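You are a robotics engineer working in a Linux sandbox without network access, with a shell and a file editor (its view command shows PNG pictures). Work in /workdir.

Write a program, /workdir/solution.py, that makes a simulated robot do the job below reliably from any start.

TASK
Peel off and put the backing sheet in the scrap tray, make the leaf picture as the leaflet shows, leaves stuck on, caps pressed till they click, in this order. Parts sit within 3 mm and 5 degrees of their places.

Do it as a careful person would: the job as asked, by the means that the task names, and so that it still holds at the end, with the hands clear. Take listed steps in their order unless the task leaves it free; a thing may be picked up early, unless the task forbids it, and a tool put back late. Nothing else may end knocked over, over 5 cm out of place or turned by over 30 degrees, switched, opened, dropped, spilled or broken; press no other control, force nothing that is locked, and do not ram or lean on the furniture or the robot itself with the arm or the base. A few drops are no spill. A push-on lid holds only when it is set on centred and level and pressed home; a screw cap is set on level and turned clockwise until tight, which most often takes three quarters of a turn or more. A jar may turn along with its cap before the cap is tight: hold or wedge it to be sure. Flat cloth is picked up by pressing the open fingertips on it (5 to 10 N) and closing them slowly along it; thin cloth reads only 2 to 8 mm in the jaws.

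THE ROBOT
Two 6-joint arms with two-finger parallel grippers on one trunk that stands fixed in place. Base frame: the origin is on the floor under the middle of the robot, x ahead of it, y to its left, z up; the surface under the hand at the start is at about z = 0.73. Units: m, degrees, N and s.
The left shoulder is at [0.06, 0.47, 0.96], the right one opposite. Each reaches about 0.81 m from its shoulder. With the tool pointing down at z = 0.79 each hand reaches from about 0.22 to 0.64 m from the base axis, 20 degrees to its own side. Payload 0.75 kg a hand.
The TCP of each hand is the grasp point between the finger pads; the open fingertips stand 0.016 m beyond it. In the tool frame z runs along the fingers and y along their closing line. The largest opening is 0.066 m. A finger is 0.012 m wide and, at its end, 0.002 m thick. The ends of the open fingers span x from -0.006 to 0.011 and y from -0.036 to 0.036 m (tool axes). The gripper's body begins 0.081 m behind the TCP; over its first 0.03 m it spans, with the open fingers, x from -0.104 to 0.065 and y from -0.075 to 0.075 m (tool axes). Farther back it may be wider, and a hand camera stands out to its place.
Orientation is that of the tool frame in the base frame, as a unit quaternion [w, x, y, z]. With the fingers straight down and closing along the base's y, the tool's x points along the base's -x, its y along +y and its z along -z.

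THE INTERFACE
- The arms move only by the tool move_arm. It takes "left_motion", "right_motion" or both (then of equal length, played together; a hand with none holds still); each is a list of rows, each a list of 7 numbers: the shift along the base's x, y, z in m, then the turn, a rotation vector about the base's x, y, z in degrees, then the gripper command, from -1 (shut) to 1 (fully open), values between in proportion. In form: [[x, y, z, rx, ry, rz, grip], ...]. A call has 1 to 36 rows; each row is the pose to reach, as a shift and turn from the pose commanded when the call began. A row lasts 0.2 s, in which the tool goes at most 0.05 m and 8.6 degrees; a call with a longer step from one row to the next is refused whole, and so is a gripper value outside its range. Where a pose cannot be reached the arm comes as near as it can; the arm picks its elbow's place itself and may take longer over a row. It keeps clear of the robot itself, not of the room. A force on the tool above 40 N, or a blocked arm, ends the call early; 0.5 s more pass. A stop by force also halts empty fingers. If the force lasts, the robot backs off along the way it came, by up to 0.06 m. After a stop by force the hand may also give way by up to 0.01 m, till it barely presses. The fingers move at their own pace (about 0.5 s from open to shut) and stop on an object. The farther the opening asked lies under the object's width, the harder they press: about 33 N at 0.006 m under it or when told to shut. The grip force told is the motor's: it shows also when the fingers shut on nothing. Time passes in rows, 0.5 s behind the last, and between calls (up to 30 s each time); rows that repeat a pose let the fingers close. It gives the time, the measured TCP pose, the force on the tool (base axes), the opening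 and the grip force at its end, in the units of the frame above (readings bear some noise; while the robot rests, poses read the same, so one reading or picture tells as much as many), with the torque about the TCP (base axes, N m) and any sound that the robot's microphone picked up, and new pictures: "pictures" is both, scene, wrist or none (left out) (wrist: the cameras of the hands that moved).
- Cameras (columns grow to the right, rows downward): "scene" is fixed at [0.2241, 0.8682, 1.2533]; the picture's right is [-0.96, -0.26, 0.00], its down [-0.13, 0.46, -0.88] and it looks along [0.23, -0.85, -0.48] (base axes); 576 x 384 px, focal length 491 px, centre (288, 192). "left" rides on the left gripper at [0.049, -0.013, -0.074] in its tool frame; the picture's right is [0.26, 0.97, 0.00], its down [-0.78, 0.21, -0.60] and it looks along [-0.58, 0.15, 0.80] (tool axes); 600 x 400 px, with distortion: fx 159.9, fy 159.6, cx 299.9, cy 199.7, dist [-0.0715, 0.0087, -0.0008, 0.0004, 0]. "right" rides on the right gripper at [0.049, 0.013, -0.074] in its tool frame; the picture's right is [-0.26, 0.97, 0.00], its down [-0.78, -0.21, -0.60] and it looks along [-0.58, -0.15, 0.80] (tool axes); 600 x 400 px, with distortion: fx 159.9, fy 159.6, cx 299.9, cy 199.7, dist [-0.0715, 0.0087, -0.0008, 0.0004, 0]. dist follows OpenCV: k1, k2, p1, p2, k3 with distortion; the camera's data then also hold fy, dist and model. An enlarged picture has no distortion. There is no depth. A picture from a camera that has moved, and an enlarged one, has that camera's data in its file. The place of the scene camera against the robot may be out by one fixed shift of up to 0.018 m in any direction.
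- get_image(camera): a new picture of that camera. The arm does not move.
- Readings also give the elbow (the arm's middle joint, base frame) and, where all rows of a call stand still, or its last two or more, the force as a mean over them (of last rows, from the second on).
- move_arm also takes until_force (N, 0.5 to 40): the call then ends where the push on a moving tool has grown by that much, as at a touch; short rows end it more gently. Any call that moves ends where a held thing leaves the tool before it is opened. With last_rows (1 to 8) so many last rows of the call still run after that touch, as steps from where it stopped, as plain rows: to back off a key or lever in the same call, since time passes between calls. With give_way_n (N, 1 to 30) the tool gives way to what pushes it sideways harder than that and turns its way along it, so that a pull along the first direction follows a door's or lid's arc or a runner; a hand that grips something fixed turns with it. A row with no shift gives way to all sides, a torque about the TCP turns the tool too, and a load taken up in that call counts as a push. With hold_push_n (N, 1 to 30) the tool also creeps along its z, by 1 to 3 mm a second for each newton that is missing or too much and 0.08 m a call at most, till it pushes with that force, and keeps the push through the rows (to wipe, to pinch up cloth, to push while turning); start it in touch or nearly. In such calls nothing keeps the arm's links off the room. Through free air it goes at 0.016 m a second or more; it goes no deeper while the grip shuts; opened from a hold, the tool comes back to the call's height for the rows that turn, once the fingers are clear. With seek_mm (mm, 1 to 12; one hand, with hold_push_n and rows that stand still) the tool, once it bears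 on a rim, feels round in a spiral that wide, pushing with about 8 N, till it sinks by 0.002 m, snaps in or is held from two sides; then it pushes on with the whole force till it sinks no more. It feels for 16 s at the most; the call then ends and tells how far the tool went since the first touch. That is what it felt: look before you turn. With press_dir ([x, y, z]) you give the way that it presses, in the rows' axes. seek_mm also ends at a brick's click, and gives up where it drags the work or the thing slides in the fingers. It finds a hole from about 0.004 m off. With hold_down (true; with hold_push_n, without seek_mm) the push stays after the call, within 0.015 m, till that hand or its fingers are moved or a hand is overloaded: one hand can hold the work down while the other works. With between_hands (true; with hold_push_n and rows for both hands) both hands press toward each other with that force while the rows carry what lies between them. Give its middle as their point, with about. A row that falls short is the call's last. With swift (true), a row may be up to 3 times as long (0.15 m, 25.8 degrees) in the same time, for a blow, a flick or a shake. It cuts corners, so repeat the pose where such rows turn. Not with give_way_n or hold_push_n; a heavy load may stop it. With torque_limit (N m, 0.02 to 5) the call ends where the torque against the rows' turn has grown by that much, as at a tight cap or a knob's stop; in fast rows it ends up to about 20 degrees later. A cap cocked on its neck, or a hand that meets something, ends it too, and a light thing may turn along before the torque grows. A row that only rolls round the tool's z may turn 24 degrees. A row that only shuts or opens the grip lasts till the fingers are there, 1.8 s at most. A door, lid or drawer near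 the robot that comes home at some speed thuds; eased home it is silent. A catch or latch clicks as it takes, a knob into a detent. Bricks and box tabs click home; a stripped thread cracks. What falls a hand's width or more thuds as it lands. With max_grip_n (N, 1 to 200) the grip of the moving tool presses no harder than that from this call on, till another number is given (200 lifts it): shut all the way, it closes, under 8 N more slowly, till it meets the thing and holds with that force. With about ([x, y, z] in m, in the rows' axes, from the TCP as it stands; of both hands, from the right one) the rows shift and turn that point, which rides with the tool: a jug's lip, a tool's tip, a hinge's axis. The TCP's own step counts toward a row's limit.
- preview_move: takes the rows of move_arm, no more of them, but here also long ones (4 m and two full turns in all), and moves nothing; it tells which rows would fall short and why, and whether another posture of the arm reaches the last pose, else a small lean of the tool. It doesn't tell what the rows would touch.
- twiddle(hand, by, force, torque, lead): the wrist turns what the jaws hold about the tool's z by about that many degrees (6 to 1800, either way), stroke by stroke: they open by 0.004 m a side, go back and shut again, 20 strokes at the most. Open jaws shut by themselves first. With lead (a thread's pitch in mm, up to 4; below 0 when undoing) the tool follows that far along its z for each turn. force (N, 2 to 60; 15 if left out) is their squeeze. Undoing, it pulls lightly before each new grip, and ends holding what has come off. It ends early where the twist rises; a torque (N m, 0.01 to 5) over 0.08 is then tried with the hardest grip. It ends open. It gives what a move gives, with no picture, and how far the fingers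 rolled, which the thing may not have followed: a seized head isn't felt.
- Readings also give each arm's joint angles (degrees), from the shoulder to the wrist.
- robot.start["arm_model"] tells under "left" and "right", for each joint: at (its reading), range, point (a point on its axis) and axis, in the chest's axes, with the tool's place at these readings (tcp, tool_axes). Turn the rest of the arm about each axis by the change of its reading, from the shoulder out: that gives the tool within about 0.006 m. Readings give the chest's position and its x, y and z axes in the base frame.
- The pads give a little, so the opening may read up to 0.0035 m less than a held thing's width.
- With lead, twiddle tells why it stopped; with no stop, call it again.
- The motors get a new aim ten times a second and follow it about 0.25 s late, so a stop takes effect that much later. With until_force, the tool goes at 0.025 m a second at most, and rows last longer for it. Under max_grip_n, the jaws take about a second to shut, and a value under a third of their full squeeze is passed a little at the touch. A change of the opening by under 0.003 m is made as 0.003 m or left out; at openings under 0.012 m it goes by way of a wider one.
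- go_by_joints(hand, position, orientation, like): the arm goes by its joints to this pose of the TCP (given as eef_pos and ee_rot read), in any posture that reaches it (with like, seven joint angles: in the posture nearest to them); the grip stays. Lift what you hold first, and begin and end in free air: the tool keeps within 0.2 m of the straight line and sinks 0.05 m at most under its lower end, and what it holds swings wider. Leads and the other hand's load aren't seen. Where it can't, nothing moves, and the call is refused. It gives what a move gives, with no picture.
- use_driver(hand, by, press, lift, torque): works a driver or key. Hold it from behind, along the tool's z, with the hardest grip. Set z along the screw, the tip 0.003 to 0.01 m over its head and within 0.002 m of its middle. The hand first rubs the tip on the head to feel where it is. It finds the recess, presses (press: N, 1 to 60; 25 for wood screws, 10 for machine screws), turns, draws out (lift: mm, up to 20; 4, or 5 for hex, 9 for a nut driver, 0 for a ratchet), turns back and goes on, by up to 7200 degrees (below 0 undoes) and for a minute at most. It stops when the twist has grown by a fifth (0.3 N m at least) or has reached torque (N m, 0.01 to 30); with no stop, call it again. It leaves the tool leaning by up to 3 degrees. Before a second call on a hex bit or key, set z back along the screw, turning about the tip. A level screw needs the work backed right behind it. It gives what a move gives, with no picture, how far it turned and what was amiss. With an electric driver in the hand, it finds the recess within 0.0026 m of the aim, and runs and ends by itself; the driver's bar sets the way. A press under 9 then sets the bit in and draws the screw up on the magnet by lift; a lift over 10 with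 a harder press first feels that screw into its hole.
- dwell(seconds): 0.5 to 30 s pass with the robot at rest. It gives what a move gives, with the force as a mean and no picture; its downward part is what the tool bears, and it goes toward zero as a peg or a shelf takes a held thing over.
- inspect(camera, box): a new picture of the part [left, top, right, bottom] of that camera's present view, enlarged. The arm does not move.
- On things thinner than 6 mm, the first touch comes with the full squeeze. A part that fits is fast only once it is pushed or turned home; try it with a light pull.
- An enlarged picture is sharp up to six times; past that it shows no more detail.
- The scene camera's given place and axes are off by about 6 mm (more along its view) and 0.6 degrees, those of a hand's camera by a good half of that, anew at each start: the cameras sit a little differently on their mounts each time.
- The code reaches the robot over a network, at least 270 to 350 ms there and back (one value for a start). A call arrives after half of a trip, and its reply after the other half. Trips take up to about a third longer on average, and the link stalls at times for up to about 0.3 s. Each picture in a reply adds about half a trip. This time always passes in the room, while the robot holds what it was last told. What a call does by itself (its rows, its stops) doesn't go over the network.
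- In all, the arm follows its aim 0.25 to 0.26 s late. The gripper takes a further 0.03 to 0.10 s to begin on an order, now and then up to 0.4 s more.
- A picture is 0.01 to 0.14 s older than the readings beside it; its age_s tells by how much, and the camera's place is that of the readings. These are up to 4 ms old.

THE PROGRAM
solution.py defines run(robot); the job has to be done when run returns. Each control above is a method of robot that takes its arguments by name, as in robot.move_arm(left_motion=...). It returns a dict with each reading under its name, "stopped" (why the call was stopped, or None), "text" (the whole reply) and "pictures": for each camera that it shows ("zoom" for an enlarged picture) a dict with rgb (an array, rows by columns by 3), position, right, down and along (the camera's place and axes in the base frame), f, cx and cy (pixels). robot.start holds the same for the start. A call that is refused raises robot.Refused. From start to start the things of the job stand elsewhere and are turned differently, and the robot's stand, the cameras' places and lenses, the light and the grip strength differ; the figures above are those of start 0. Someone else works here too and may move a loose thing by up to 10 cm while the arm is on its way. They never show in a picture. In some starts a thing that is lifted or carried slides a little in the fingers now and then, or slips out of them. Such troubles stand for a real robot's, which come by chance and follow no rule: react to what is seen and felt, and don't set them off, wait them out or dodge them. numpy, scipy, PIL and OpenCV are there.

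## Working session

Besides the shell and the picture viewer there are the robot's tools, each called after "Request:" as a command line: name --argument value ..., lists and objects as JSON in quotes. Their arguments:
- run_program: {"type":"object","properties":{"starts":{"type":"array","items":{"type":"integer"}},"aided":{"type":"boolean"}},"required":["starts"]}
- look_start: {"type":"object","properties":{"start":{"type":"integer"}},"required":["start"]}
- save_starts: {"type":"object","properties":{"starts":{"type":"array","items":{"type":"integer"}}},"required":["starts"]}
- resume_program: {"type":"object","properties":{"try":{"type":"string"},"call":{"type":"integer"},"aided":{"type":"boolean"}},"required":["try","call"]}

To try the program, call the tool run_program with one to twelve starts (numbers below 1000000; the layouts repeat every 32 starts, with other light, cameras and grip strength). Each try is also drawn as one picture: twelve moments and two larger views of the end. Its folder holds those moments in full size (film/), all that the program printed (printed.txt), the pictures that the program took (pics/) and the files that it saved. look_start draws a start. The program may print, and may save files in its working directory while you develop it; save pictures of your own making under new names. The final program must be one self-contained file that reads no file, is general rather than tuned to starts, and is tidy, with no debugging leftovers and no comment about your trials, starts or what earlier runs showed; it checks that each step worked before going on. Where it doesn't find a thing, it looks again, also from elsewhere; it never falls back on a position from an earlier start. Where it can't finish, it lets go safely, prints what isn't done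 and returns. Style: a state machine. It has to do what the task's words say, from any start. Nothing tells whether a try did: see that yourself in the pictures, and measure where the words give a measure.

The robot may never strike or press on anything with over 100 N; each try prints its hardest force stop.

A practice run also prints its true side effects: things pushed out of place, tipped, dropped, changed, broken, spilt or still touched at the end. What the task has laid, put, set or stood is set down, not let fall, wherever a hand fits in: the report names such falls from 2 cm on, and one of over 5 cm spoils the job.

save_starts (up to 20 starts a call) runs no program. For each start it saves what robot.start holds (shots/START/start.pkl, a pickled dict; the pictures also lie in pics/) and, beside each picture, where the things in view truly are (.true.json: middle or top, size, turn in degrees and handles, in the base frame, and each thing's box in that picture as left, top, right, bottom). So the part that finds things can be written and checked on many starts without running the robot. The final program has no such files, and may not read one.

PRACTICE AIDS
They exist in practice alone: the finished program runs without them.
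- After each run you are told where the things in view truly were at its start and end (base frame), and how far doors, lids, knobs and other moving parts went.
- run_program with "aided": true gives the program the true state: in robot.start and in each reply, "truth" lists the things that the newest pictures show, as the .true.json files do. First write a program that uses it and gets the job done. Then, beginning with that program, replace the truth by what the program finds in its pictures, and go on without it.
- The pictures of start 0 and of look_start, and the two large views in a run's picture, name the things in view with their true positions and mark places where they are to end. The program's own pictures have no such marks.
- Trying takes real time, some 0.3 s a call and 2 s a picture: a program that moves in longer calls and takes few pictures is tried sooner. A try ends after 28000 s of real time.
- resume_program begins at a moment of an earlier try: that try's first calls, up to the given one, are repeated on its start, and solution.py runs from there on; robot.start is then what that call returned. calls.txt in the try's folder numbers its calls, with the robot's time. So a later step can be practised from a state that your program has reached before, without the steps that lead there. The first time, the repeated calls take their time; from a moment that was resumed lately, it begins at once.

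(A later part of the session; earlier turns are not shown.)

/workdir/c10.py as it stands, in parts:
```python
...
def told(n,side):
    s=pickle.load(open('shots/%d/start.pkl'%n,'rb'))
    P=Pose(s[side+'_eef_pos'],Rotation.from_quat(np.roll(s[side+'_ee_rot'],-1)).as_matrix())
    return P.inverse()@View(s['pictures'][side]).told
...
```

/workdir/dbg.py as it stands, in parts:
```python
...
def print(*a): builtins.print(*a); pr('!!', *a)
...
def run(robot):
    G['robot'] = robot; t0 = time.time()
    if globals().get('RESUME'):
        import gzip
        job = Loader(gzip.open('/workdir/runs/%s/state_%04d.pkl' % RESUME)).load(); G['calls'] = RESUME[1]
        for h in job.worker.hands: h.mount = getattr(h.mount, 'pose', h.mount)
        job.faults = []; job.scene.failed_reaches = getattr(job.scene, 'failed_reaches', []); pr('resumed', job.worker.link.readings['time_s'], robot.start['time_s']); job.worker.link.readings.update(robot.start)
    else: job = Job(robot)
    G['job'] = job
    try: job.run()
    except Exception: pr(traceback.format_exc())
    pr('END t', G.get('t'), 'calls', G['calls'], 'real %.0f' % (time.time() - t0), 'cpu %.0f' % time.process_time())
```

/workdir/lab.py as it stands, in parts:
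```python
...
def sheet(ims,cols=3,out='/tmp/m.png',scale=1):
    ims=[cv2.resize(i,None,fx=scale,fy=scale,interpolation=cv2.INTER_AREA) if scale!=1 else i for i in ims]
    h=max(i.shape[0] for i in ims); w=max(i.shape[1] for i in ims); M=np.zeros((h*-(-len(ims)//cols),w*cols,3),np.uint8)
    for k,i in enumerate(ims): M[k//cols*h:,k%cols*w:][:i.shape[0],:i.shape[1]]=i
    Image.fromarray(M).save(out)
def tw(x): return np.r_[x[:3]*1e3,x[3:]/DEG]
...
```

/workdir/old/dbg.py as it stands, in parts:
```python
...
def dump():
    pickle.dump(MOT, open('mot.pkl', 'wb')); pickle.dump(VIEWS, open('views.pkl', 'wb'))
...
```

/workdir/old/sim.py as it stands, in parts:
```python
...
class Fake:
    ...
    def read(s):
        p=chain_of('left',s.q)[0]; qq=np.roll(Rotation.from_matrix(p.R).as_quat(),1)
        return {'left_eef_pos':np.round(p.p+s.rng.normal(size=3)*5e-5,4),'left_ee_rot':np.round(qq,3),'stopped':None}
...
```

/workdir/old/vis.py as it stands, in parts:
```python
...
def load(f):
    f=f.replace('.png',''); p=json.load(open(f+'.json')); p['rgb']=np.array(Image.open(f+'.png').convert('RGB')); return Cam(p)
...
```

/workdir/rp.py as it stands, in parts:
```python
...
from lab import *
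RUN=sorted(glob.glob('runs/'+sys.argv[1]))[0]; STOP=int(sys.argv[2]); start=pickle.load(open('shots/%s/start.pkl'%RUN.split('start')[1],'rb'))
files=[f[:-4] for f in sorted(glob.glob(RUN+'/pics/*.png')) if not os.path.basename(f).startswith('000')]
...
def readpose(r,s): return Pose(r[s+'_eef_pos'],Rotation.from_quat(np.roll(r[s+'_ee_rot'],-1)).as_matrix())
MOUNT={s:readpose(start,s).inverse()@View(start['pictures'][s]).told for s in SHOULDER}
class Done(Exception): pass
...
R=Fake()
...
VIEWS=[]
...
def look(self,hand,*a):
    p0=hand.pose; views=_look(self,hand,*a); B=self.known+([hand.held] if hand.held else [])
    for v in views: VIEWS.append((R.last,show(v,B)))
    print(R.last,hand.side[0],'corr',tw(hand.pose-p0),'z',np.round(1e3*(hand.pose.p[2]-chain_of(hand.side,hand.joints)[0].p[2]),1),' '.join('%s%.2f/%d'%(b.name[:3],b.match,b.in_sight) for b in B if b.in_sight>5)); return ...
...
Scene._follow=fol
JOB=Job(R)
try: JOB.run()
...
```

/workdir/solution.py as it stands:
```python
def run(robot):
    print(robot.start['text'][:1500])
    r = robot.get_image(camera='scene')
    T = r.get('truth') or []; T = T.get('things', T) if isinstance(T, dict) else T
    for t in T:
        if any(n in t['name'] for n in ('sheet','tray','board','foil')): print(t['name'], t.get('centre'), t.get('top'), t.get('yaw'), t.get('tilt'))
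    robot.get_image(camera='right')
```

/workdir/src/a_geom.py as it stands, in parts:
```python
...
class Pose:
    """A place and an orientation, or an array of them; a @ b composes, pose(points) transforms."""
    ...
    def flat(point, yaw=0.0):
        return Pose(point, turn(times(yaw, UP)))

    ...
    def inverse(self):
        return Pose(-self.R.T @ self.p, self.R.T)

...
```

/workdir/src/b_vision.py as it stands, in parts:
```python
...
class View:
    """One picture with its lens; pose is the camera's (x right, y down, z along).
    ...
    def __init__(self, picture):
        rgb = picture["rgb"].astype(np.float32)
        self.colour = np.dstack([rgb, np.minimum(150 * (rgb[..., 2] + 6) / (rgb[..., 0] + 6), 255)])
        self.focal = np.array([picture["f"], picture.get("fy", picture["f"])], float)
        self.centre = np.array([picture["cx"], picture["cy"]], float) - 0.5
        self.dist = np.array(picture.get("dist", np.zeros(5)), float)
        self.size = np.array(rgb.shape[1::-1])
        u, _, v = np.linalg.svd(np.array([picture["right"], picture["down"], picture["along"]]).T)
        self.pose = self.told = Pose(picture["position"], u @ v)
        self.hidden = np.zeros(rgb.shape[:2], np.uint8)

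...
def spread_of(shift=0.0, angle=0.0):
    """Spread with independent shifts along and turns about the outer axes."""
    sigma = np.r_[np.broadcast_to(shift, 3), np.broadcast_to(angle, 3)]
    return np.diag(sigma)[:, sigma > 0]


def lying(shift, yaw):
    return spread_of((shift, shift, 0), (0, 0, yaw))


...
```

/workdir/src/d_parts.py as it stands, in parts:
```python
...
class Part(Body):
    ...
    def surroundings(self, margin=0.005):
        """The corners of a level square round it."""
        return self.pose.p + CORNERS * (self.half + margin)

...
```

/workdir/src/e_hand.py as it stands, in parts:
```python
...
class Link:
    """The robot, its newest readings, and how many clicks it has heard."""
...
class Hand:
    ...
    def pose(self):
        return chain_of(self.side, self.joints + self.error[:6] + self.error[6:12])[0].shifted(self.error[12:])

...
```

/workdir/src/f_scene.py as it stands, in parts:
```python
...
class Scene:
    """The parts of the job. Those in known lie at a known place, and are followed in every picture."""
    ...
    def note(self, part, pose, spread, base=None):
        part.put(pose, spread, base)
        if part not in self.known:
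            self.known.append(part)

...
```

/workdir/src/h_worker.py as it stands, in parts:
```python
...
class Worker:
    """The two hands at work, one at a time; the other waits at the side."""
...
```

```bash
cd /workdir; cut -c1-210 /tmp/rp199.txt | sed -n '1,50p' | grep -v "^ " | awk 'NR%4==0'; grep -n "MAT_Z\|BOARD_Z" src/d_parts.py | head -5; sed -n '/^class Mat/,/^class Panel/p;/^class Leaf/,/^class Pin/p' src/d_parts.py; sed -n '/^class Pin/,/^class Cap/p' src/d_parts.py
```

```text
038_zoom l corr [10.7  -5.09 -8.27  0.69  0.31 -2.59] z -0.3 mat0.93/293 pan0.94/252 scr0.82/101 fra0.94/303 ora0.52/49 pur0.58/53
065_zoom l corr [-0.5  -0.1  -2.48  0.17 -0.18 -0.02] z -0.7 mat0.98/49 pan0.55/26 pin0.61/32 fra0.83/222 ora0.63/55 pur0.65/70 red0.73/91 gre0.61/24
094_zoom r corr [-0.24  0.29 -1.2  -0.37 -0.46 -0.09] z 1.5 mat0.96/43 pan0.86/154 scr0.85/48 fra0.83/57 pur0.68/89 red0.56/60
123_zoom l corr [-5.07  4.98 -8.85  1.02  0.99 -0.45] z -0.4 mat0.92/42 pan0.87/149 fra0.89/144 pur0.57/49 red0.58/173 gre0.59/149 scr0.79/73 bac0.73/30
147_zoom l corr [ 0.53 -0.41  1.69  0.11 -0.01  0.09] z -0.1 mat0.96/44 pan0.95/76 fra0.83/188 scr0.00/10 red0.71/78
179_zoom l corr [-0.12  0.1  -3.02  0.1  -0.07  0.15] z -0.9 mat0.29/6 pan0.75/58 pin0.88/17 fra0.81/250 gre0.62/170
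204_zoom l corr [ 0.18 -0.19 -3.26  0.07  0.48 -0.29] z -0.6 mat0.97/62 pan0.86/118 pin0.52/34 fra0.84/155 scr0.21/36 bac0.83/10 red0.60/77 gre0.66/175
233_zoom l corr [ 0.73 -1.97 -0.09  4.34  3.44 -0.29] z -1.3 mat0.61/29 pan0.93/38 pur0.57/66 scr0.66/77 bac0.88/32 gre0.26/45 ora0.62/163
270_zoom l corr [  94.4  -138.36 -113.23   -5.94   -9.98   18.82] z -0.3 mat0.83/57 pan0.90/133 fra0.83/220 pur0.59/27 scr0.28/30 red0.72/43 gre0.79/18
4:BOARD_Z = 0.739
5:MAT_Z = 0.740
134:        return search(view, [self], np.r_[centre[:2], BOARD_Z + 0.003 + self.thick], half)
165:    place = Pose((-0.06, 0, BOARD_Z - MAT_Z))
174:    place = Pose((-0.17, 0, 0.747 - MAT_Z))
class Mat(Part):
    name, half = "mat", 0.105
    contrast = np.array([[0.9, 0.1, 0.0, 0.0]])

    def __init__(self):
        super().__init__(outline=square_edges(self.half, 0.003))


class Panel(Part):
class Leaf(Part):
    half, thick, wall, symmetry, speck, cell = 0.03, 0.006, 0.003, 2 * np.pi, 0.004, 0.0002
    contrast = np.array([[0.4, 0.4, 0.2, 0.0], [0.0, 0.0, 0.0, -0.7]])

    def __init__(self, colour, hue, polygon, window, yaw):
        super().__init__(outline=polygon_edges(polygon, 0.0018))
        self.name, self.hue, self.polygon = f"{colour} leaf", hue, polygon
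        self.place = Pose.flat((*np.multiply(window, WINDOW_AT), self.thick), yaw)
        inside = cv2.fillPoly(np.zeros((400, 400), np.uint8), [np.round(polygon / self.cell + 200).astype(np.int32)], 1)
        self.distances = self.cell * (cv2.distanceTransform(1 - inside, cv2.DIST_L2, 5)
                                      - cv2.distanceTransform(inside, cv2.DIST_L2, 5))
        points, headings, costs = self._firm_lines()
        tilts = TILTS[2:]
        self.holds = pads_at(points[:, None, None], headings[:, None, None] + [[0], [np.pi]], tilts, 0.0029).listed()
        self.hold_costs = (costs[:, None, None] - costs.min() + tilt_cost([tilts, tilts])).ravel()

    def _firm_lines(self):
        """Closing lines between two opposite tips that stay firm when the fingers come a little off.

        Those that pass far from its middle cost more, since the finger that touches first turns it."""
        edges = polygon_edges(self.polygon, 0.0002)
        headings, offsets, band = np.arange(-10, 190, 2) * DEG, np.arange(-18, 18.1, 0.5) * MM, 0.0047
        slopes, middles = np.zeros((2, len(headings), len(offsets)))
        for row, axes in enumerate(turn(times(headings, UP))):
            points, outward = edges.points @ axes, edges.outward @ axes
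            on_pad = np.abs(points[:, 0] - offsets[:, None]) < band
            touches = [np.where(on_pad, side * points[:, 1], -1).argmax(1) for side in (1, -1)]
            line = unit(points[touches[0]] - points[touches[1]])
            for touch, side in zip(touches, (1, -1)):
                at_rim = np.abs(points[touch, 0] - offsets) > band - 0.0003
                normal = np.where(at_rim[:, None], outward[touch], side * LEFT)
                slopes[row] = np.maximum(slopes[row], np.arccos(np.clip(side * (normal * line).sum(1), -1, 1)))
            middles[row] = (points[touches[0], 1] + points[touches[1], 1]) / 2
        costs = 0.3 * maximum_filter(slopes, (3, 9)) + 0.7 * uniform_filter(slopes, (5, 11)) + 8 * np.abs(offsets)
        rows, columns = np.transpose([(row, column) for row, column in peaks(-costs, (7, 15), -0.145, 20)
                                      if 0 < headings[row] + DEG < np.pi])
        costs += 0.4 * (np.abs(offsets) > 0.006)
        points = np.c_[offsets[columns], middles[rows, columns], np.full(len(rows), -0.0015)]
        return Pose.flat(0 * UP, headings[rows])(points), headings[rows], costs[rows, columns]

    @property
    def underside(self):
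        """It is thinner toward its rim."""
        points = super().underside
        return points + times((length(points[:, :2]) > self.half / 2) * (self.thick - self.wall), UP)

    def guesses(self, view, centre, half):
        return [guess for guess in super().guesses(view, centre, half) if not self._other_colour(view, guess)]

    def _other_colour(self, view, guess):
        _, colours, seen = view.from_above(guess.p, 0.014, 0.001)
        tint = (colours[..., :3] * seen[..., None]).sum((0, 1)) @ along(np.arange(3) * 120 * DEG)
        hues = np.array([row[1] for row in DESIGN])
        clear = length(tint) > 0.07 * (colours[..., :3] * seen[..., None]).sum()
        return clear and abs(wrap(bearing(tint) - self.hue)) > np.abs(wrap(bearing(tint) - hues)).min() + 12 * DEG

    def clearance(self, xy):
        cells = np.round(xy / self.cell + 200)
        inner = np.clip(cells, 0, 399).astype(int)
        return self.distances[inner[..., 1], inner[..., 0]] + self.cell * length(cells - inner)


class Hole(Body):
    """The hole in the open end of a cap; it is darker or yellower than its rim."""

    half, radius = 0.02, 0.00295
    contrast = np.array([[0.2, 0.8, 0.0, 0.0], [0.0, 0.0, 0.0, 1.0]])

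    def __init__(self, pose):
        super().__init__(pose, spread_of(0.0005), ring_edges(self.radius, 0, 24))


class Cap(Part):
    """Its origin is its middle, and its z points to its closed end."""

    name, half, thick, symmetry, least_match = "cap", 0.0075, 0.006, 10 * DEG, 0.3
    holds, hold_costs, gap = pads_at(0 * UP, 0, TILTS, 0.004), tilt_cost(TILTS), 0.028
    slack = spread_of((0.0003, 0.0001, 0.0003), (0, 1.5 * DEG, 0))
    profile = MM * np.array([(7.37, -5.9), (7.37, 3.9), (4.4, 5.9)])

    @property
    def contrast(self):
        """When it lies upside down, its flat end may glare."""
        glare = self.pose.lean > 150 * DEG
        return np.array([[0.0, 0.0, 0.0, 1.0], [0.0, -0.3 - 0.5 * glare, -0.5 * glare, 0.0]])

    def distance(self, points):
        return length((points - self.pose.p)[..., :2]) - self.half - 0.002 * np.sin(self.pose.lean)

    @property
    def top(self):
        return self.pose.p[2] + self.thick

    def silhouette(self, eye):
        return turned_outline(self.profile, eye, 0.001)

    def evidence(self, view):
        return self._hole_seen(view) - 0.7 * self._brass_outside(view)

    def _brass_outside(self, view):
        """The share of its outline that has brass on the outer side."""
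        edges = self.edges_in(view)
        if not len(edges):
            return 0.0
        blueness = view.sample(view.project(edges.points + times([[-0.0015], [0.0012]], edges.outward)))[..., 3]
        inner, outer = np.median(blueness, 1)
        return np.mean(blueness[1] < min(0.6 * inner + 0.4 * outer, 0.8 * outer))

    def _hole_seen(self, view):
        hole = Hole(self.pose @ Pose(-UP * self.thick))
        if unit(hole.pose.inverse()(view.pose.p))[2] > -0.25:
            return 0.0
        fit_edges([view], [hole], tries=4)
        return (hole.match - 0.45) * min(hole.in_sight / 12, 1)

    def covers(self, points, eye):
        return length(np.cross(unit(points - eye), self.pose.p - eye)) < 0.009

    def guesses(self, view, centre, half):
        """Brass is the least blue thing on the table."""
        points, colours, seen = view.from_above(np.r_[centre[:2], BOARD_Z + 0.003], half + 0.02, 0.001)
        blueness = cv2.morphologyEx(gaussian_filter(colours[..., 3], 0.8), cv2.MORPH_OPEN, disc(3))
        depth = seen * (1 - blueness / np.maximum(cv2.morphologyEx(blueness * seen, cv2.MORPH_CLOSE, disc(15)), 1))
        scale = np.maximum(0.14, 0.5 * maximum_filter(gaussian_filter(depth, 2.0), 31))
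        shape = gaussian_filter(np.clip(depth / scale - 0.5, 0, 1), 5.5)
        likely = (gaussian_filter(depth, 4.0) > 0.17) & (np.abs(points - centre)[..., :2].max(-1) < half)
        return [Pose(points[index]) for index in peaks(shape, 15, 0.3, 200) if likely[index]][:12]

    def stances(self, guess):
        def leaning(lean, count):
            return turn(times(np.arange(count) * 2 * np.pi / count, UP)) @ turn(LEFT * lean)

        return ([(np.eye(3), self.thick, lying(0.003, 0), 0.0), (turn(LEFT * np.pi), self.thick, lying(0.003, 0), 0.03)]
                + [(axes, self.half, lying(0.002, 18 * DEG), 0.08) for axes in leaning(np.pi / 2, 8)]
                + [(axes, 0.009, spread_of(0.002, (0.15, 0.15, 0)), 0.1) for axes in leaning(35 * DEG, 6)])

    def misfit(self, floor, level):
        """It can't reach into something higher, overhang an edge, or lean on nothing."""
        rise = floor(self.pose.p + CORNERS * 0.004) - level
        rim = self.pose(ring_edges(self.half, -self.thick, 24).points)
        unborne = 10 * DEG < self.pose.lean < 60 * DEG and floor(rim[rim[:, 2].argmax()], 0.004) < level + 0.003
        return np.mean(0.4 * (rise > 0.002) + 0.1 * (rise < -0.002)) + 0.25 * unborne

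    def gripped(self, hold):
        return Pose(hold.p * [1, 0, 1], turn(np.cross(hold.R[:, 2], unit(hold.R[:, 2] * [1, 0, 1]))) @ hold.R)


class Pin(Part):
class Pin(Part):
    """A corner pin of the panel; its origin is the middle of its top."""

    name, half, height, symmetry = "pin", 0.0023, 0.015, 10 * DEG
    holds, hold_costs, gap = pads_at(-0.007 * UP, 0, TILTS, 0.004), tilt_cost(TILTS), 0.016
    contrast = np.array([[0.0, 0.0, 0.0, 1.0]])
    profile = MM * np.array([(2.3, -15.0), (2.3, -1.0), (1.3, 0.0)])

    def __init__(self, corner):
        super().__init__()
        self.place = Pose(corner * PIN_AT + UP * self.height)
        self.seat = Pose(UP * (Frame.thick + Cap.thick - self.height))

    def silhouette(self, eye):
        """Its top, and its foot, which shows till the frame is on."""
        edges = turned_outline(self.profile, eye, 0.0005)
        return edges[(edges.points[:, 2] > -0.004) | (np.abs(edges.points[:, 2] + 0.011) < 0.0035)]
```

```bash
cd /workdir; cat > c23.py <<'P'
import sys
sys.argv=['rp.py','050_start199','200']
import io,contextlib
with contextlib.redirect_stdout(io.StringIO()): exec(open('rp.py').read())
S=JOB.scene; W=JOB.worker; h=W.left; h.held=None
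pickle.dump((h.mount.p,h.mount.R,h.error,h.covariance,S.mat.pose.p,S.mat.pose.R),open('/tmp/h199.pkl','wb'))
print(S.mat.pose.p,S.mat.pose.yaw/DEG,tw(h.mount-MOUNT['left']))
P
python c23.py; cat > c24.py <<'P'
import sys
src=open('rp.py').read().split('JOB=Job(R)')[0]; sys.argv=['rp.py','050_start199','800']+sys.argv[1:]; exec(src)
JOB=Job(R); S=JOB.scene; W=JOB.worker; h=W.left
mp,mR,h.error,h.covariance,p,Rm=pickle.load(open('/tmp/h199.pkl','rb')); h.mount=Pose(mp,mR)
S.note(S.mat,Pose(p,Rm),spread_of())
for part in (S.board,S.stands): part.put(S.mat.pose@part.place,spread_of())
P=S.mat.pose@Pose.flat((-0.043,0.035,0.006),-2*DEG); S.note(S.panel,P,lying(0.003,1.5*DEG))
for pin,cap in zip(S.pins,S.caps): S.note(pin,P@pin.place,lying(0.0002,0),S.panel); S.note(cap,pin.pose@pin.seat,lying(0.0003,0),S.panel)
for l in S.leaves: S.note(l,P@l.place,lying(0.001,1*DEG),S.panel)
S.note(S.frame,P@S.frame.place,lying(0.0004,0.3*DEG),S.panel)
S.note(S.tray,S.mat.pose@Pose((0,-0.245,0.019)),lying(0.002,1*DEG))
R.i=[os.path.basename(f) for f in files].index('690_left'); h.located=True
for k in range(12):
    wide=files[R.i]; h.link.readings['left_finger_gap']=0.066 if k%3==0 else 0.022
    S.look(h,S.panel.surroundings())
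    print('       frame',tw(S.frame.local-S.frame.place),[tw(l.local-l.place)[[0,1,5]] for l in S.leaves])
sheet([v for _,v in VIEWS[-4:]],2,scale=1.6)
P
python c24.py 2>&1 | cut -c1-220
```

```text
[0.52 0.02 0.74] -1.7724279720117508 [ 4.8  -0.65 -3.28 -0.03  0.09  0.09]
691_zoom l corr [ 137.43  -66.37 -209.6   -30.44  -25.1   -87.35] z -0.7 mat0.65/134 cap0.83/12 cap0.73/44 red0.60/156 gre0.43/73 ora0.50/184 pur0.31/75 fra0.84/157 scr0.42/140
       frame [ 0.08  0.65  0.    0.    0.   -0.02] [array([ 1.36, -1.28,  0.54]), array([-0.47, -0.47, -0.17]), array([-0.42, -0.51, -0.59]), array([ 0.14, -1.51, -0.01])]
694_zoom l corr [  3.93  -2.43 -14.43  -0.84  -0.44  -0.03] z -0.6 mat0.98/42 cap0.53/8 cap0.58/33 red0.52/151 gre0.42/26 ora0.49/177 pur0.48/30 fra0.86/108 scr0.80/71
       frame [ 0.09  0.75  0.    0.    0.   -0.02] [array([ 1.32, -1.41,  0.7 ]), array([-0.47, -0.56, -0.04]), array([-0.45, -0.53, -0.64]), array([ 0.14, -1.73,  0.03])]
699_zoom l corr [  8.67 -33.33 128.2    9.71   4.64  52.65] z -0.3 mat0.95/211 cap0.91/20 cap0.69/24 cap0.85/14 red0.63/152 gre0.69/151 ora0.63/71 pur0.48/168 fra0.89/111 scr0.73/125
       frame [0.16 0.56 0.   0.   0.   0.02] [array([ 1.17, -1.12,  0.65]), array([-0.63,  0.07,  0.02]), array([-0.29, -0.34, -0.54]), array([ 0.39, -1.07, -0.1 ])]
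703_zoom l corr [  -8.57   74.3  -103.97    1.68    0.72  -53.5 ] z -0.4 mat0.71/128 cap0.83/53 cap0.56/47 red0.56/122 gre0.21/85 ora0.65/139 pur0.16/74 fra0.72/141 scr0.46/147
       frame [ 0.17  0.61  0.    0.    0.   -0.01] [array([ 1.21, -1.18,  0.65]), array([-0.63,  0.07,  0.02]), array([-0.3 , -0.39, -0.57]), array([ 0.39, -1.07, -0.1 ])]
707_zoom l corr [  2.37  -0.83 -23.92  -0.5   -0.68   0.87] z -0.5 mat0.97/22 cap0.81/25 cap0.43/21 red0.58/68 gre0.29/63 ora0.52/88 fra0.88/90 scr0.51/66
       frame [ 0.16  0.65  0.    0.    0.   -0.  ] [array([ 1.26, -1.21,  0.62]), array([-0.65,  0.03,  0.05]), array([-0.3 , -0.42, -0.56]), array([ 0.39, -1.07, -0.1 ])]
712_zoom l corr [  6.46 -71.15 125.64  -1.3   -0.32  52.72] z -0.6 mat0.96/201 cap0.90/22 cap0.68/23 cap0.73/16 red0.64/163 gre0.68/148 ora0.63/72 pur0.47/164 fra0.87/110 scr0.73/122
       frame [0.17 0.58 0.   0.   0.   0.01] [array([ 1.2 , -1.12,  0.61]), array([-0.66,  0.11,  0.01]), array([-0.26, -0.35, -0.5 ]), array([ 0.4 , -0.98, -0.16])]
717_zoom l corr [ -43.12   12.87 -100.44    0.29    0.38   37.38] z -0.6 mat0.71/139 cap0.73/52 cap0.82/44 red0.16/91 gre0.17/60 ora0.59/178 pur0.61/174 fra0.83/145 scr0.43/48
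       frame [0.12 0.55 0.   0.   0.   0.02] [array([ 1.2 , -1.12,  0.61]), array([-0.66,  0.11,  0.01]), array([-0.18, -0.25, -0.54]), array([ 0.47, -0.93, -0.13])]
721_zoom l corr [  0.01   0.4  -26.17   0.32   0.84   0.03] z -0.9 mat0.96/59 cap0.76/27 cap0.74/33 red0.30/38 ora0.42/165 pur0.51/175 fra0.92/87 scr0.48/58
       frame [0.08 0.52 0.   0.   0.   0.02] [array([ 1.2 , -1.12,  0.61]), array([-0.66,  0.11,  0.01]), array([-0.15, -0.22, -0.55]), array([ 0.56, -0.9 , -0.13])]
726_zoom l corr [ 42.78 -12.8  127.03  -1.29   0.41 -37.05] z -0.5 mat0.95/201 cap0.86/31 cap0.74/21 cap0.80/16 red0.66/157 gre0.66/153 ora0.71/86 pur0.48/170 fra0.91/113 scr0.74/127
       frame [0.11 0.5  0.   0.   0.   0.02] [array([ 1.17, -1.06,  0.55]), array([-0.67,  0.15, -0.03]), array([-0.15, -0.2 , -0.53]), array([ 0.52, -0.89, -0.14])]
730_zoom l corr [ -41.77   13.08 -102.3     1.16   -1.06   36.69] z -0.7 mat0.70/134 cap0.73/51 cap0.82/42 red0.16/89 gre0.16/58 ora0.65/180 pur0.64/172 fra0.86/143 scr0.28/42
       frame [0.09 0.49 0.   0.   0.   0.02] [array([ 1.17, -1.06,  0.55]), array([-0.67,  0.15, -0.03]), array([-0.12, -0.15, -0.57]), array([ 0.54, -0.88, -0.15])]
733_zoom l corr [ -1.13  -1.14 -22.29   0.     0.6    0.18] z -0.7 mat0.97/61 cap0.80/23 cap0.72/34 red0.29/35 ora0.46/179 pur0.56/175 fra0.86/90 scr0.53/60
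       frame [0.07 0.47 0.   0.   0.   0.03] [array([ 1.17, -1.06,  0.56]), array([-0.67,  0.15, -0.03]), array([-0.1 , -0.13, -0.57]), array([ 0.57, -0.87, -0.15])]
Traceback (most recent call last):
  File "/workdir/c24.py", line 15, in <module>
    S.look(h,S.panel.surroundings())
    ~~~~~~^^^^^^^^^^^^^^^^^^^^^^^^^^
  File "<string>", line 33, in look
  File "/workdir/src/f_scene.py", line 90, in look
    views = [hand.picture()] + [hand.zoom(points) for points in focus]
             ~~~~~~~~~~~~^^
  File "/workdir/src/e_hand.py", line 204, in picture
    self.wide = View(self._drive([self.joints], 0, pictures="wrist")["pictures"][self.side])
                     ~~~~~~~~~~~^^^^^^^^^^^^^^^^^^^^^^^^^^^^^^^^^^^^
  File "<string>", line 23, in drive
  File "<string>", line 17, in nxt
AssertionError: ('738_right', 'left')
```

```bash
cd /workdir; grep -l "panel doesn't show\|frame isn't under" runs/04[4-9]*/out.txt | while read f; do echo $f $(grep -B400 -m1 "panel doesn't show\|frame isn't under" $f | grep -E "^[A-Z_]+ c" | tail -1) $(grep -c "panel doesn't show\|frame isn't under" $f); done
cat > rp2.py <<'P'
# replay a debug run offline from one of its saved states:  rp2.py RUN CALL NLOOKS [v]
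import sys,gzip
_a=sys.argv[1:]; src=open('rp.py').read().split('JOB=Job(R)')[0]
src=src.replace("start=pickle.load(open('shots/%s/start.pkl'%RUN.split('start')[1],'rb'))","start={}").replace("MOUNT={s:readpose(start,s).inverse()@View(start['pictures'][s]).told for s in SHOULDER}","")
sys.argv=['rp.py',_a[0],'9999']+_a[3:]; exec(src)
class Loader(pickle.Unpickler):
    def persistent_load(self,name): return R if name=='ROBOT' else None if name=='NONE' else eval(name)
JOB=Loader(gzip.open(RUN+'/state_%04d.pkl'%int(_a[1]))).load()
J=[json.load(open(f+'.json')) for f in files]; last=0; MOUNT={}
for h in JOB.worker.hands:
    last=max([last]+[i for i,j in enumerate(J) if np.allclose(j['position'],h.wide.told.p,atol=1e-6) and np.allclose(j['along'],h.wide.told.R[:,2],atol=2e-4)])
    MOUNT[h.side]=None
import subprocess
st=RUN.split('start')[1]
S0=pickle.load(open('shots/%s/start.pkl'%st,'rb')); MOUNT={s:readpose(S0,s).inverse()@View(S0['pictures'][s]).told for s in SHOULDER}
R.i=last+1
_l2=Scene.look; N=[0]
def l2(self,*a):
    N[0]+=1
    if N[0]>int(_a[2]): raise Done
    return _l2(self,*a)
Scene.look=l2
Link.clicks=0
_th=Worker.thread
try: JOB.run()
except (Done,AssertionError) as e: print(repr(e))
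sheet([v for _,v in VIEWS[-4:]],2,scale=1.4)
P
```

```text
runs/044_start78/out.txt PRESS_CAP c384 t561.8 1
runs/045_start108/out.txt PRESS_CAP c533 t727.4 1
runs/047_start169/out.txt PRESS_CAP c564 t805.6 1
runs/047_start183/out.txt LAY_FRAME c280 t397.5 1
runs/049_start174/out.txt PRESS_CAP c593 t801.2 1
```

Request:
save_starts --starts '[174,169,183,108]'

```text
shots/174: start.pkl, pics/000_scene.true.json, pics/000_right.true.json, pics/000_left.true.json
shots/169: start.pkl, pics/000_scene.true.json, pics/000_right.true.json, pics/000_left.true.json
shots/183: start.pkl, pics/000_scene.true.json, pics/000_right.true.json, pics/000_left.true.json
shots/108: start.pkl, pics/000_scene.true.json, pics/000_right.true.json, pics/000_left.true.json
```

```bash
cd /workdir; for r in 049_start174 047_start169 047_start183 045_start108; do echo == $r; grep -B9 -m1 "panel doesn't show" runs/$r/out.txt | cut -c1-200; done
```

```text
== 049_start174
  SLID [5.8 9.9 0.  0.  0.  1.4] 
  REACH_FOR c612 t830.1 cap right cost 0.37 tilt 30>30 head -40>43 to [  31. -111.   20.] y41 l0
      look 181 r [ 0.3  0.5  0.3 -0.2 -0.   0. ] cap0.75/86 scr0.50/27 
    find cap 0.82/54 [-186. -304.    5.] y-1 l0 0.6s
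      look 183 r [ 0.   0.1 -0.2  0.1  0.1 -0.2] cap0.71/90 
      look 185 r [-0.1 -0.1 -0.2 -0.   0.   0. ] cap0.70/88 
    picked gap 0.0141 [ 0.1  0.  -0.6 -0.1  0.2 -0.1]
      look 187 r [ 0.8  0.3 -1.1  0.  -0.2 -0. ] pin0.33/22 scr0.91/45 bac0.98/30 red0.47/31 gre0.36/92 fra0.30/32 cap0.98/14 H[-0.1 -0.1 -0.2 -0.   1.8  0. ]
      look 189 r [ 0.8  0.3  0.3  0.2  0.  -0.1] pin0.22/10 scr0.93/48 bac0.96/36 gre0.23/90 fra0.24/35 cap0.81/24 H[ 0.3 -0.  -1.2 -0.   1.5  0. ]
!! Setback: the panel doesn't show where it was
== 047_start169
      look 174 l [ 0.2 -0.3  0.8  0.1 -0.2 -0.1] mat0.96/37 red0.66/94 gre0.46/65 fra0.76/44 cap0.54/54 
PRESS_CAP c564 t805.6 
  REACH_FOR c564 t805.6 cap right cost 0.56 tilt 36>36 head -70>37 to [ 29. -40.  20.] y39 l0
      look 176 r [ 1.1  0.6  1.3  0.1 -0.2  0. ] cap0.69/84 scr0.58/43 bac0.32/37 
    find cap 0.79/54 [-176. -341.    5.] y2 l0 3.3s
      look 178 r [ 0.   0.1 -0.6 -0.  -0.   0. ] bac0.27/32 cap0.65/84 
      look 180 r [-0.1  0.5 -0.2 -0.  -0.2  0.1] cap0.63/82 
    picked gap 0.0138 [-0.2 -0.  -0.2  0.3  0.5  0.4]
      look 182 r [ 0.5  0.9 -2.5  0.3 -0.1  0.3] mat0.98/43 pin0.21/21 red0.25/40 gre0.36/80 fra0.02/39 cap0.98/14 H[-0.3 -0.1 -0.2 -0.   0.7  0. ]
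!! Setback: the panel doesn't show where it was
== 047_start183
== 045_start108
PRESS_CAP c533 t727.4 
  REACH_FOR c533 t727.4 cap right cost 0.43 tilt 36>36 head -30>52 to [ 40. -42.  20.] y50 l0
      look 162 r [-2.8 -2.5 -3.1 -0.4  0.5  0.1] mat0.97/56 scr0.56/79 bac0.55/26 cap0.61/82 
    find cap 0.73/53 [-137. -232.    5.] y-2 l0 0.8s
      look 164 r [ 0.7  0.5 -0.5  0.3 -0.4 -0.2] mat0.93/59 scr0.47/68 cap0.57/83 
      look 166 r [-0.  -0.2 -0.4 -0.2 -0.1  0. ] mat0.62/55 scr0.45/62 cap0.58/81 
    picked gap 0.0136 [ 0.4 -0.   0.1  0.2  0.5  0.2]
      look 168 r [ 0.8 -1.2 -2.8 -0.4 -0.2  0. ] mat0.92/52 pin0.54/22 red0.18/35 gre0.23/77 ora0.12/33 fra0.74/58 cap0.98/16 H[-0.1 -0.3 -0.5 -0.   2.2  0. ]
      look 170 r [ 0.9  0.1 -1.1  0.   0.1 -0.1] mat0.86/53 pin0.12/20 red0.23/35 gre0.37/68 ora0.09/40 pur0.28/26 fra0.38/56 cap0.70/24 H[-0.  -0.2 -0.3 -0.   4.5  0. ]
!! Setback: the panel doesn't show where it was
```

```bash
cd /workdir; python rp2.py 047_start169 564 4 v 2>&1 | cut -c1-200 | tail -8; cp /tmp/m.png /tmp/m1.png; python rp2.py 045_start108 533 5 v 2>&1 | cut -c1-200 | tail -8;  python rp2.py 049_start174 593 9 v 2>&1 | cut -c1-200 | tail -12; cp /tmp/m1.png /tmp/m.png
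```

```text
627_zoom r corr [ 0.81 -0.62 -1.96 -0.62 -0.02  0.08] z 1.6 scr0.16/22 bac0.27/32 cap0.65/84
     follow 0 63 [-0.1  -0.25 -0.   -0.09 -0.03 -0.01] scr0.10/21 bac0.50/18 cap0.64/81
634_zoom r corr [ 0.53  0.68 -0.86 -1.21 -0.84  0.8 ] z 1.5 scr0.10/21 bac0.50/18 cap0.64/81
     follow 0 102 [-0.16  0.76 -1.65  0.   -0.02  0.14] mat0.95/43 pin0.60/22 scr0.59/19 red0.19/41 gre0.31/82 fra0.10/39
     follow 0.2 114 [-0.81  0.87 -0.97  0.14  0.14  0.09] mat0.94/43 pin0.60/22 scr0.57/19 red0.15/42 gre0.36/81 fra0.33/39
643_zoom r corr [ 1.28  0.56 -2.58  0.19  0.55  0.3 ] z -0.6 mat0.95/43 pin0.60/22 scr0.59/19 red0.19/41 gre0.31/82 fra0.10/39 cap0.90/14
Setback: the panel doesn't show where it was
Done()
           ~~~~~~~~~~~~^^^^^^^^^^^^^^^^^^^^^^^^^^^^^^^^^^
  File "/workdir/src/g_plan.py", line 25, in efforts
    crowding = self.scene.crowding(tools, part) if crowded else 0
               ~~~~~~~~~~~~~~~~~~~^^^^^^^^^^^^^
  File "/workdir/src/f_scene.py", line 80, in crowding
    for tool in self.failed_reaches)
                ^^^^^^^^^^^^^^^^^^^
AttributeError: 'Scene' object has no attribute 'failed_reaches'
     follow 0 68 [-0.2  -0.06 -0.15 -0.06  0.05  0.08] scr0.24/13 cap0.71/89
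677_zoom r corr [-0.21  0.65 -1.57  0.08  0.07  0.1 ] z 0.3 scr0.24/13 cap0.71/89
     follow 0 62 [-0.17 -0.19 -0.37 -0.08  0.07  0.06] scr0.07/6 cap0.70/88
682_zoom r corr [ 0.21 -0.42 -0.91  0.22  0.13 -0.11] z -0.1 scr0.07/6 cap0.70/88
     follow 0 148 [ 1.2   0.42 -0.46  0.17 -0.18 -0.08] mat0.66/18 pin0.31/22 scr0.92/45 bac0.98/30 red0.46/31 gre0.37/92 fra0.30/32
     follow 0.2 157 [ 1.48  0.44 -0.5   0.17 -0.11 -0.1 ] mat0.66/18 pin0.07/21 scr0.92/45 bac0.98/30 red0.56/31 gre0.52/91 fra0.25/31
689_zoom r corr [ 1.5  -0.52 -1.6   0.22 -0.07 -0.02] z 1.7 mat0.66/18 pin0.31/22 scr0.92/45 bac0.98/30 red0.46/31 gre0.37/92 fra0.30/32 cap0.98/14
     follow 0 116 [-0.38  0.1   0.01  0.04  0.12 -0.07] mat0.79/14 pin0.17/10 scr0.89/47 bac0.98/36 red0.26/15 gre0.22/85 fra0.07/37
     follow 0.2 160 [ 0.01  0.08 -0.25  0.05  0.1  -0.02] mat0.70/16 pin0.60/22 scr0.90/47 bac0.97/36 red0.33/22 gre0.24/90 fra0.82/35
693_zoom r corr [ 0.25  0.66 -0.09 -0.43  0.07  0.03] z 1.8 mat0.79/14 pin0.17/10 scr0.89/47 bac0.98/36 red0.26/15 gre0.22/85 fra0.07/37 cap0.81/23
Setback: the panel doesn't show where it was
Done()
```

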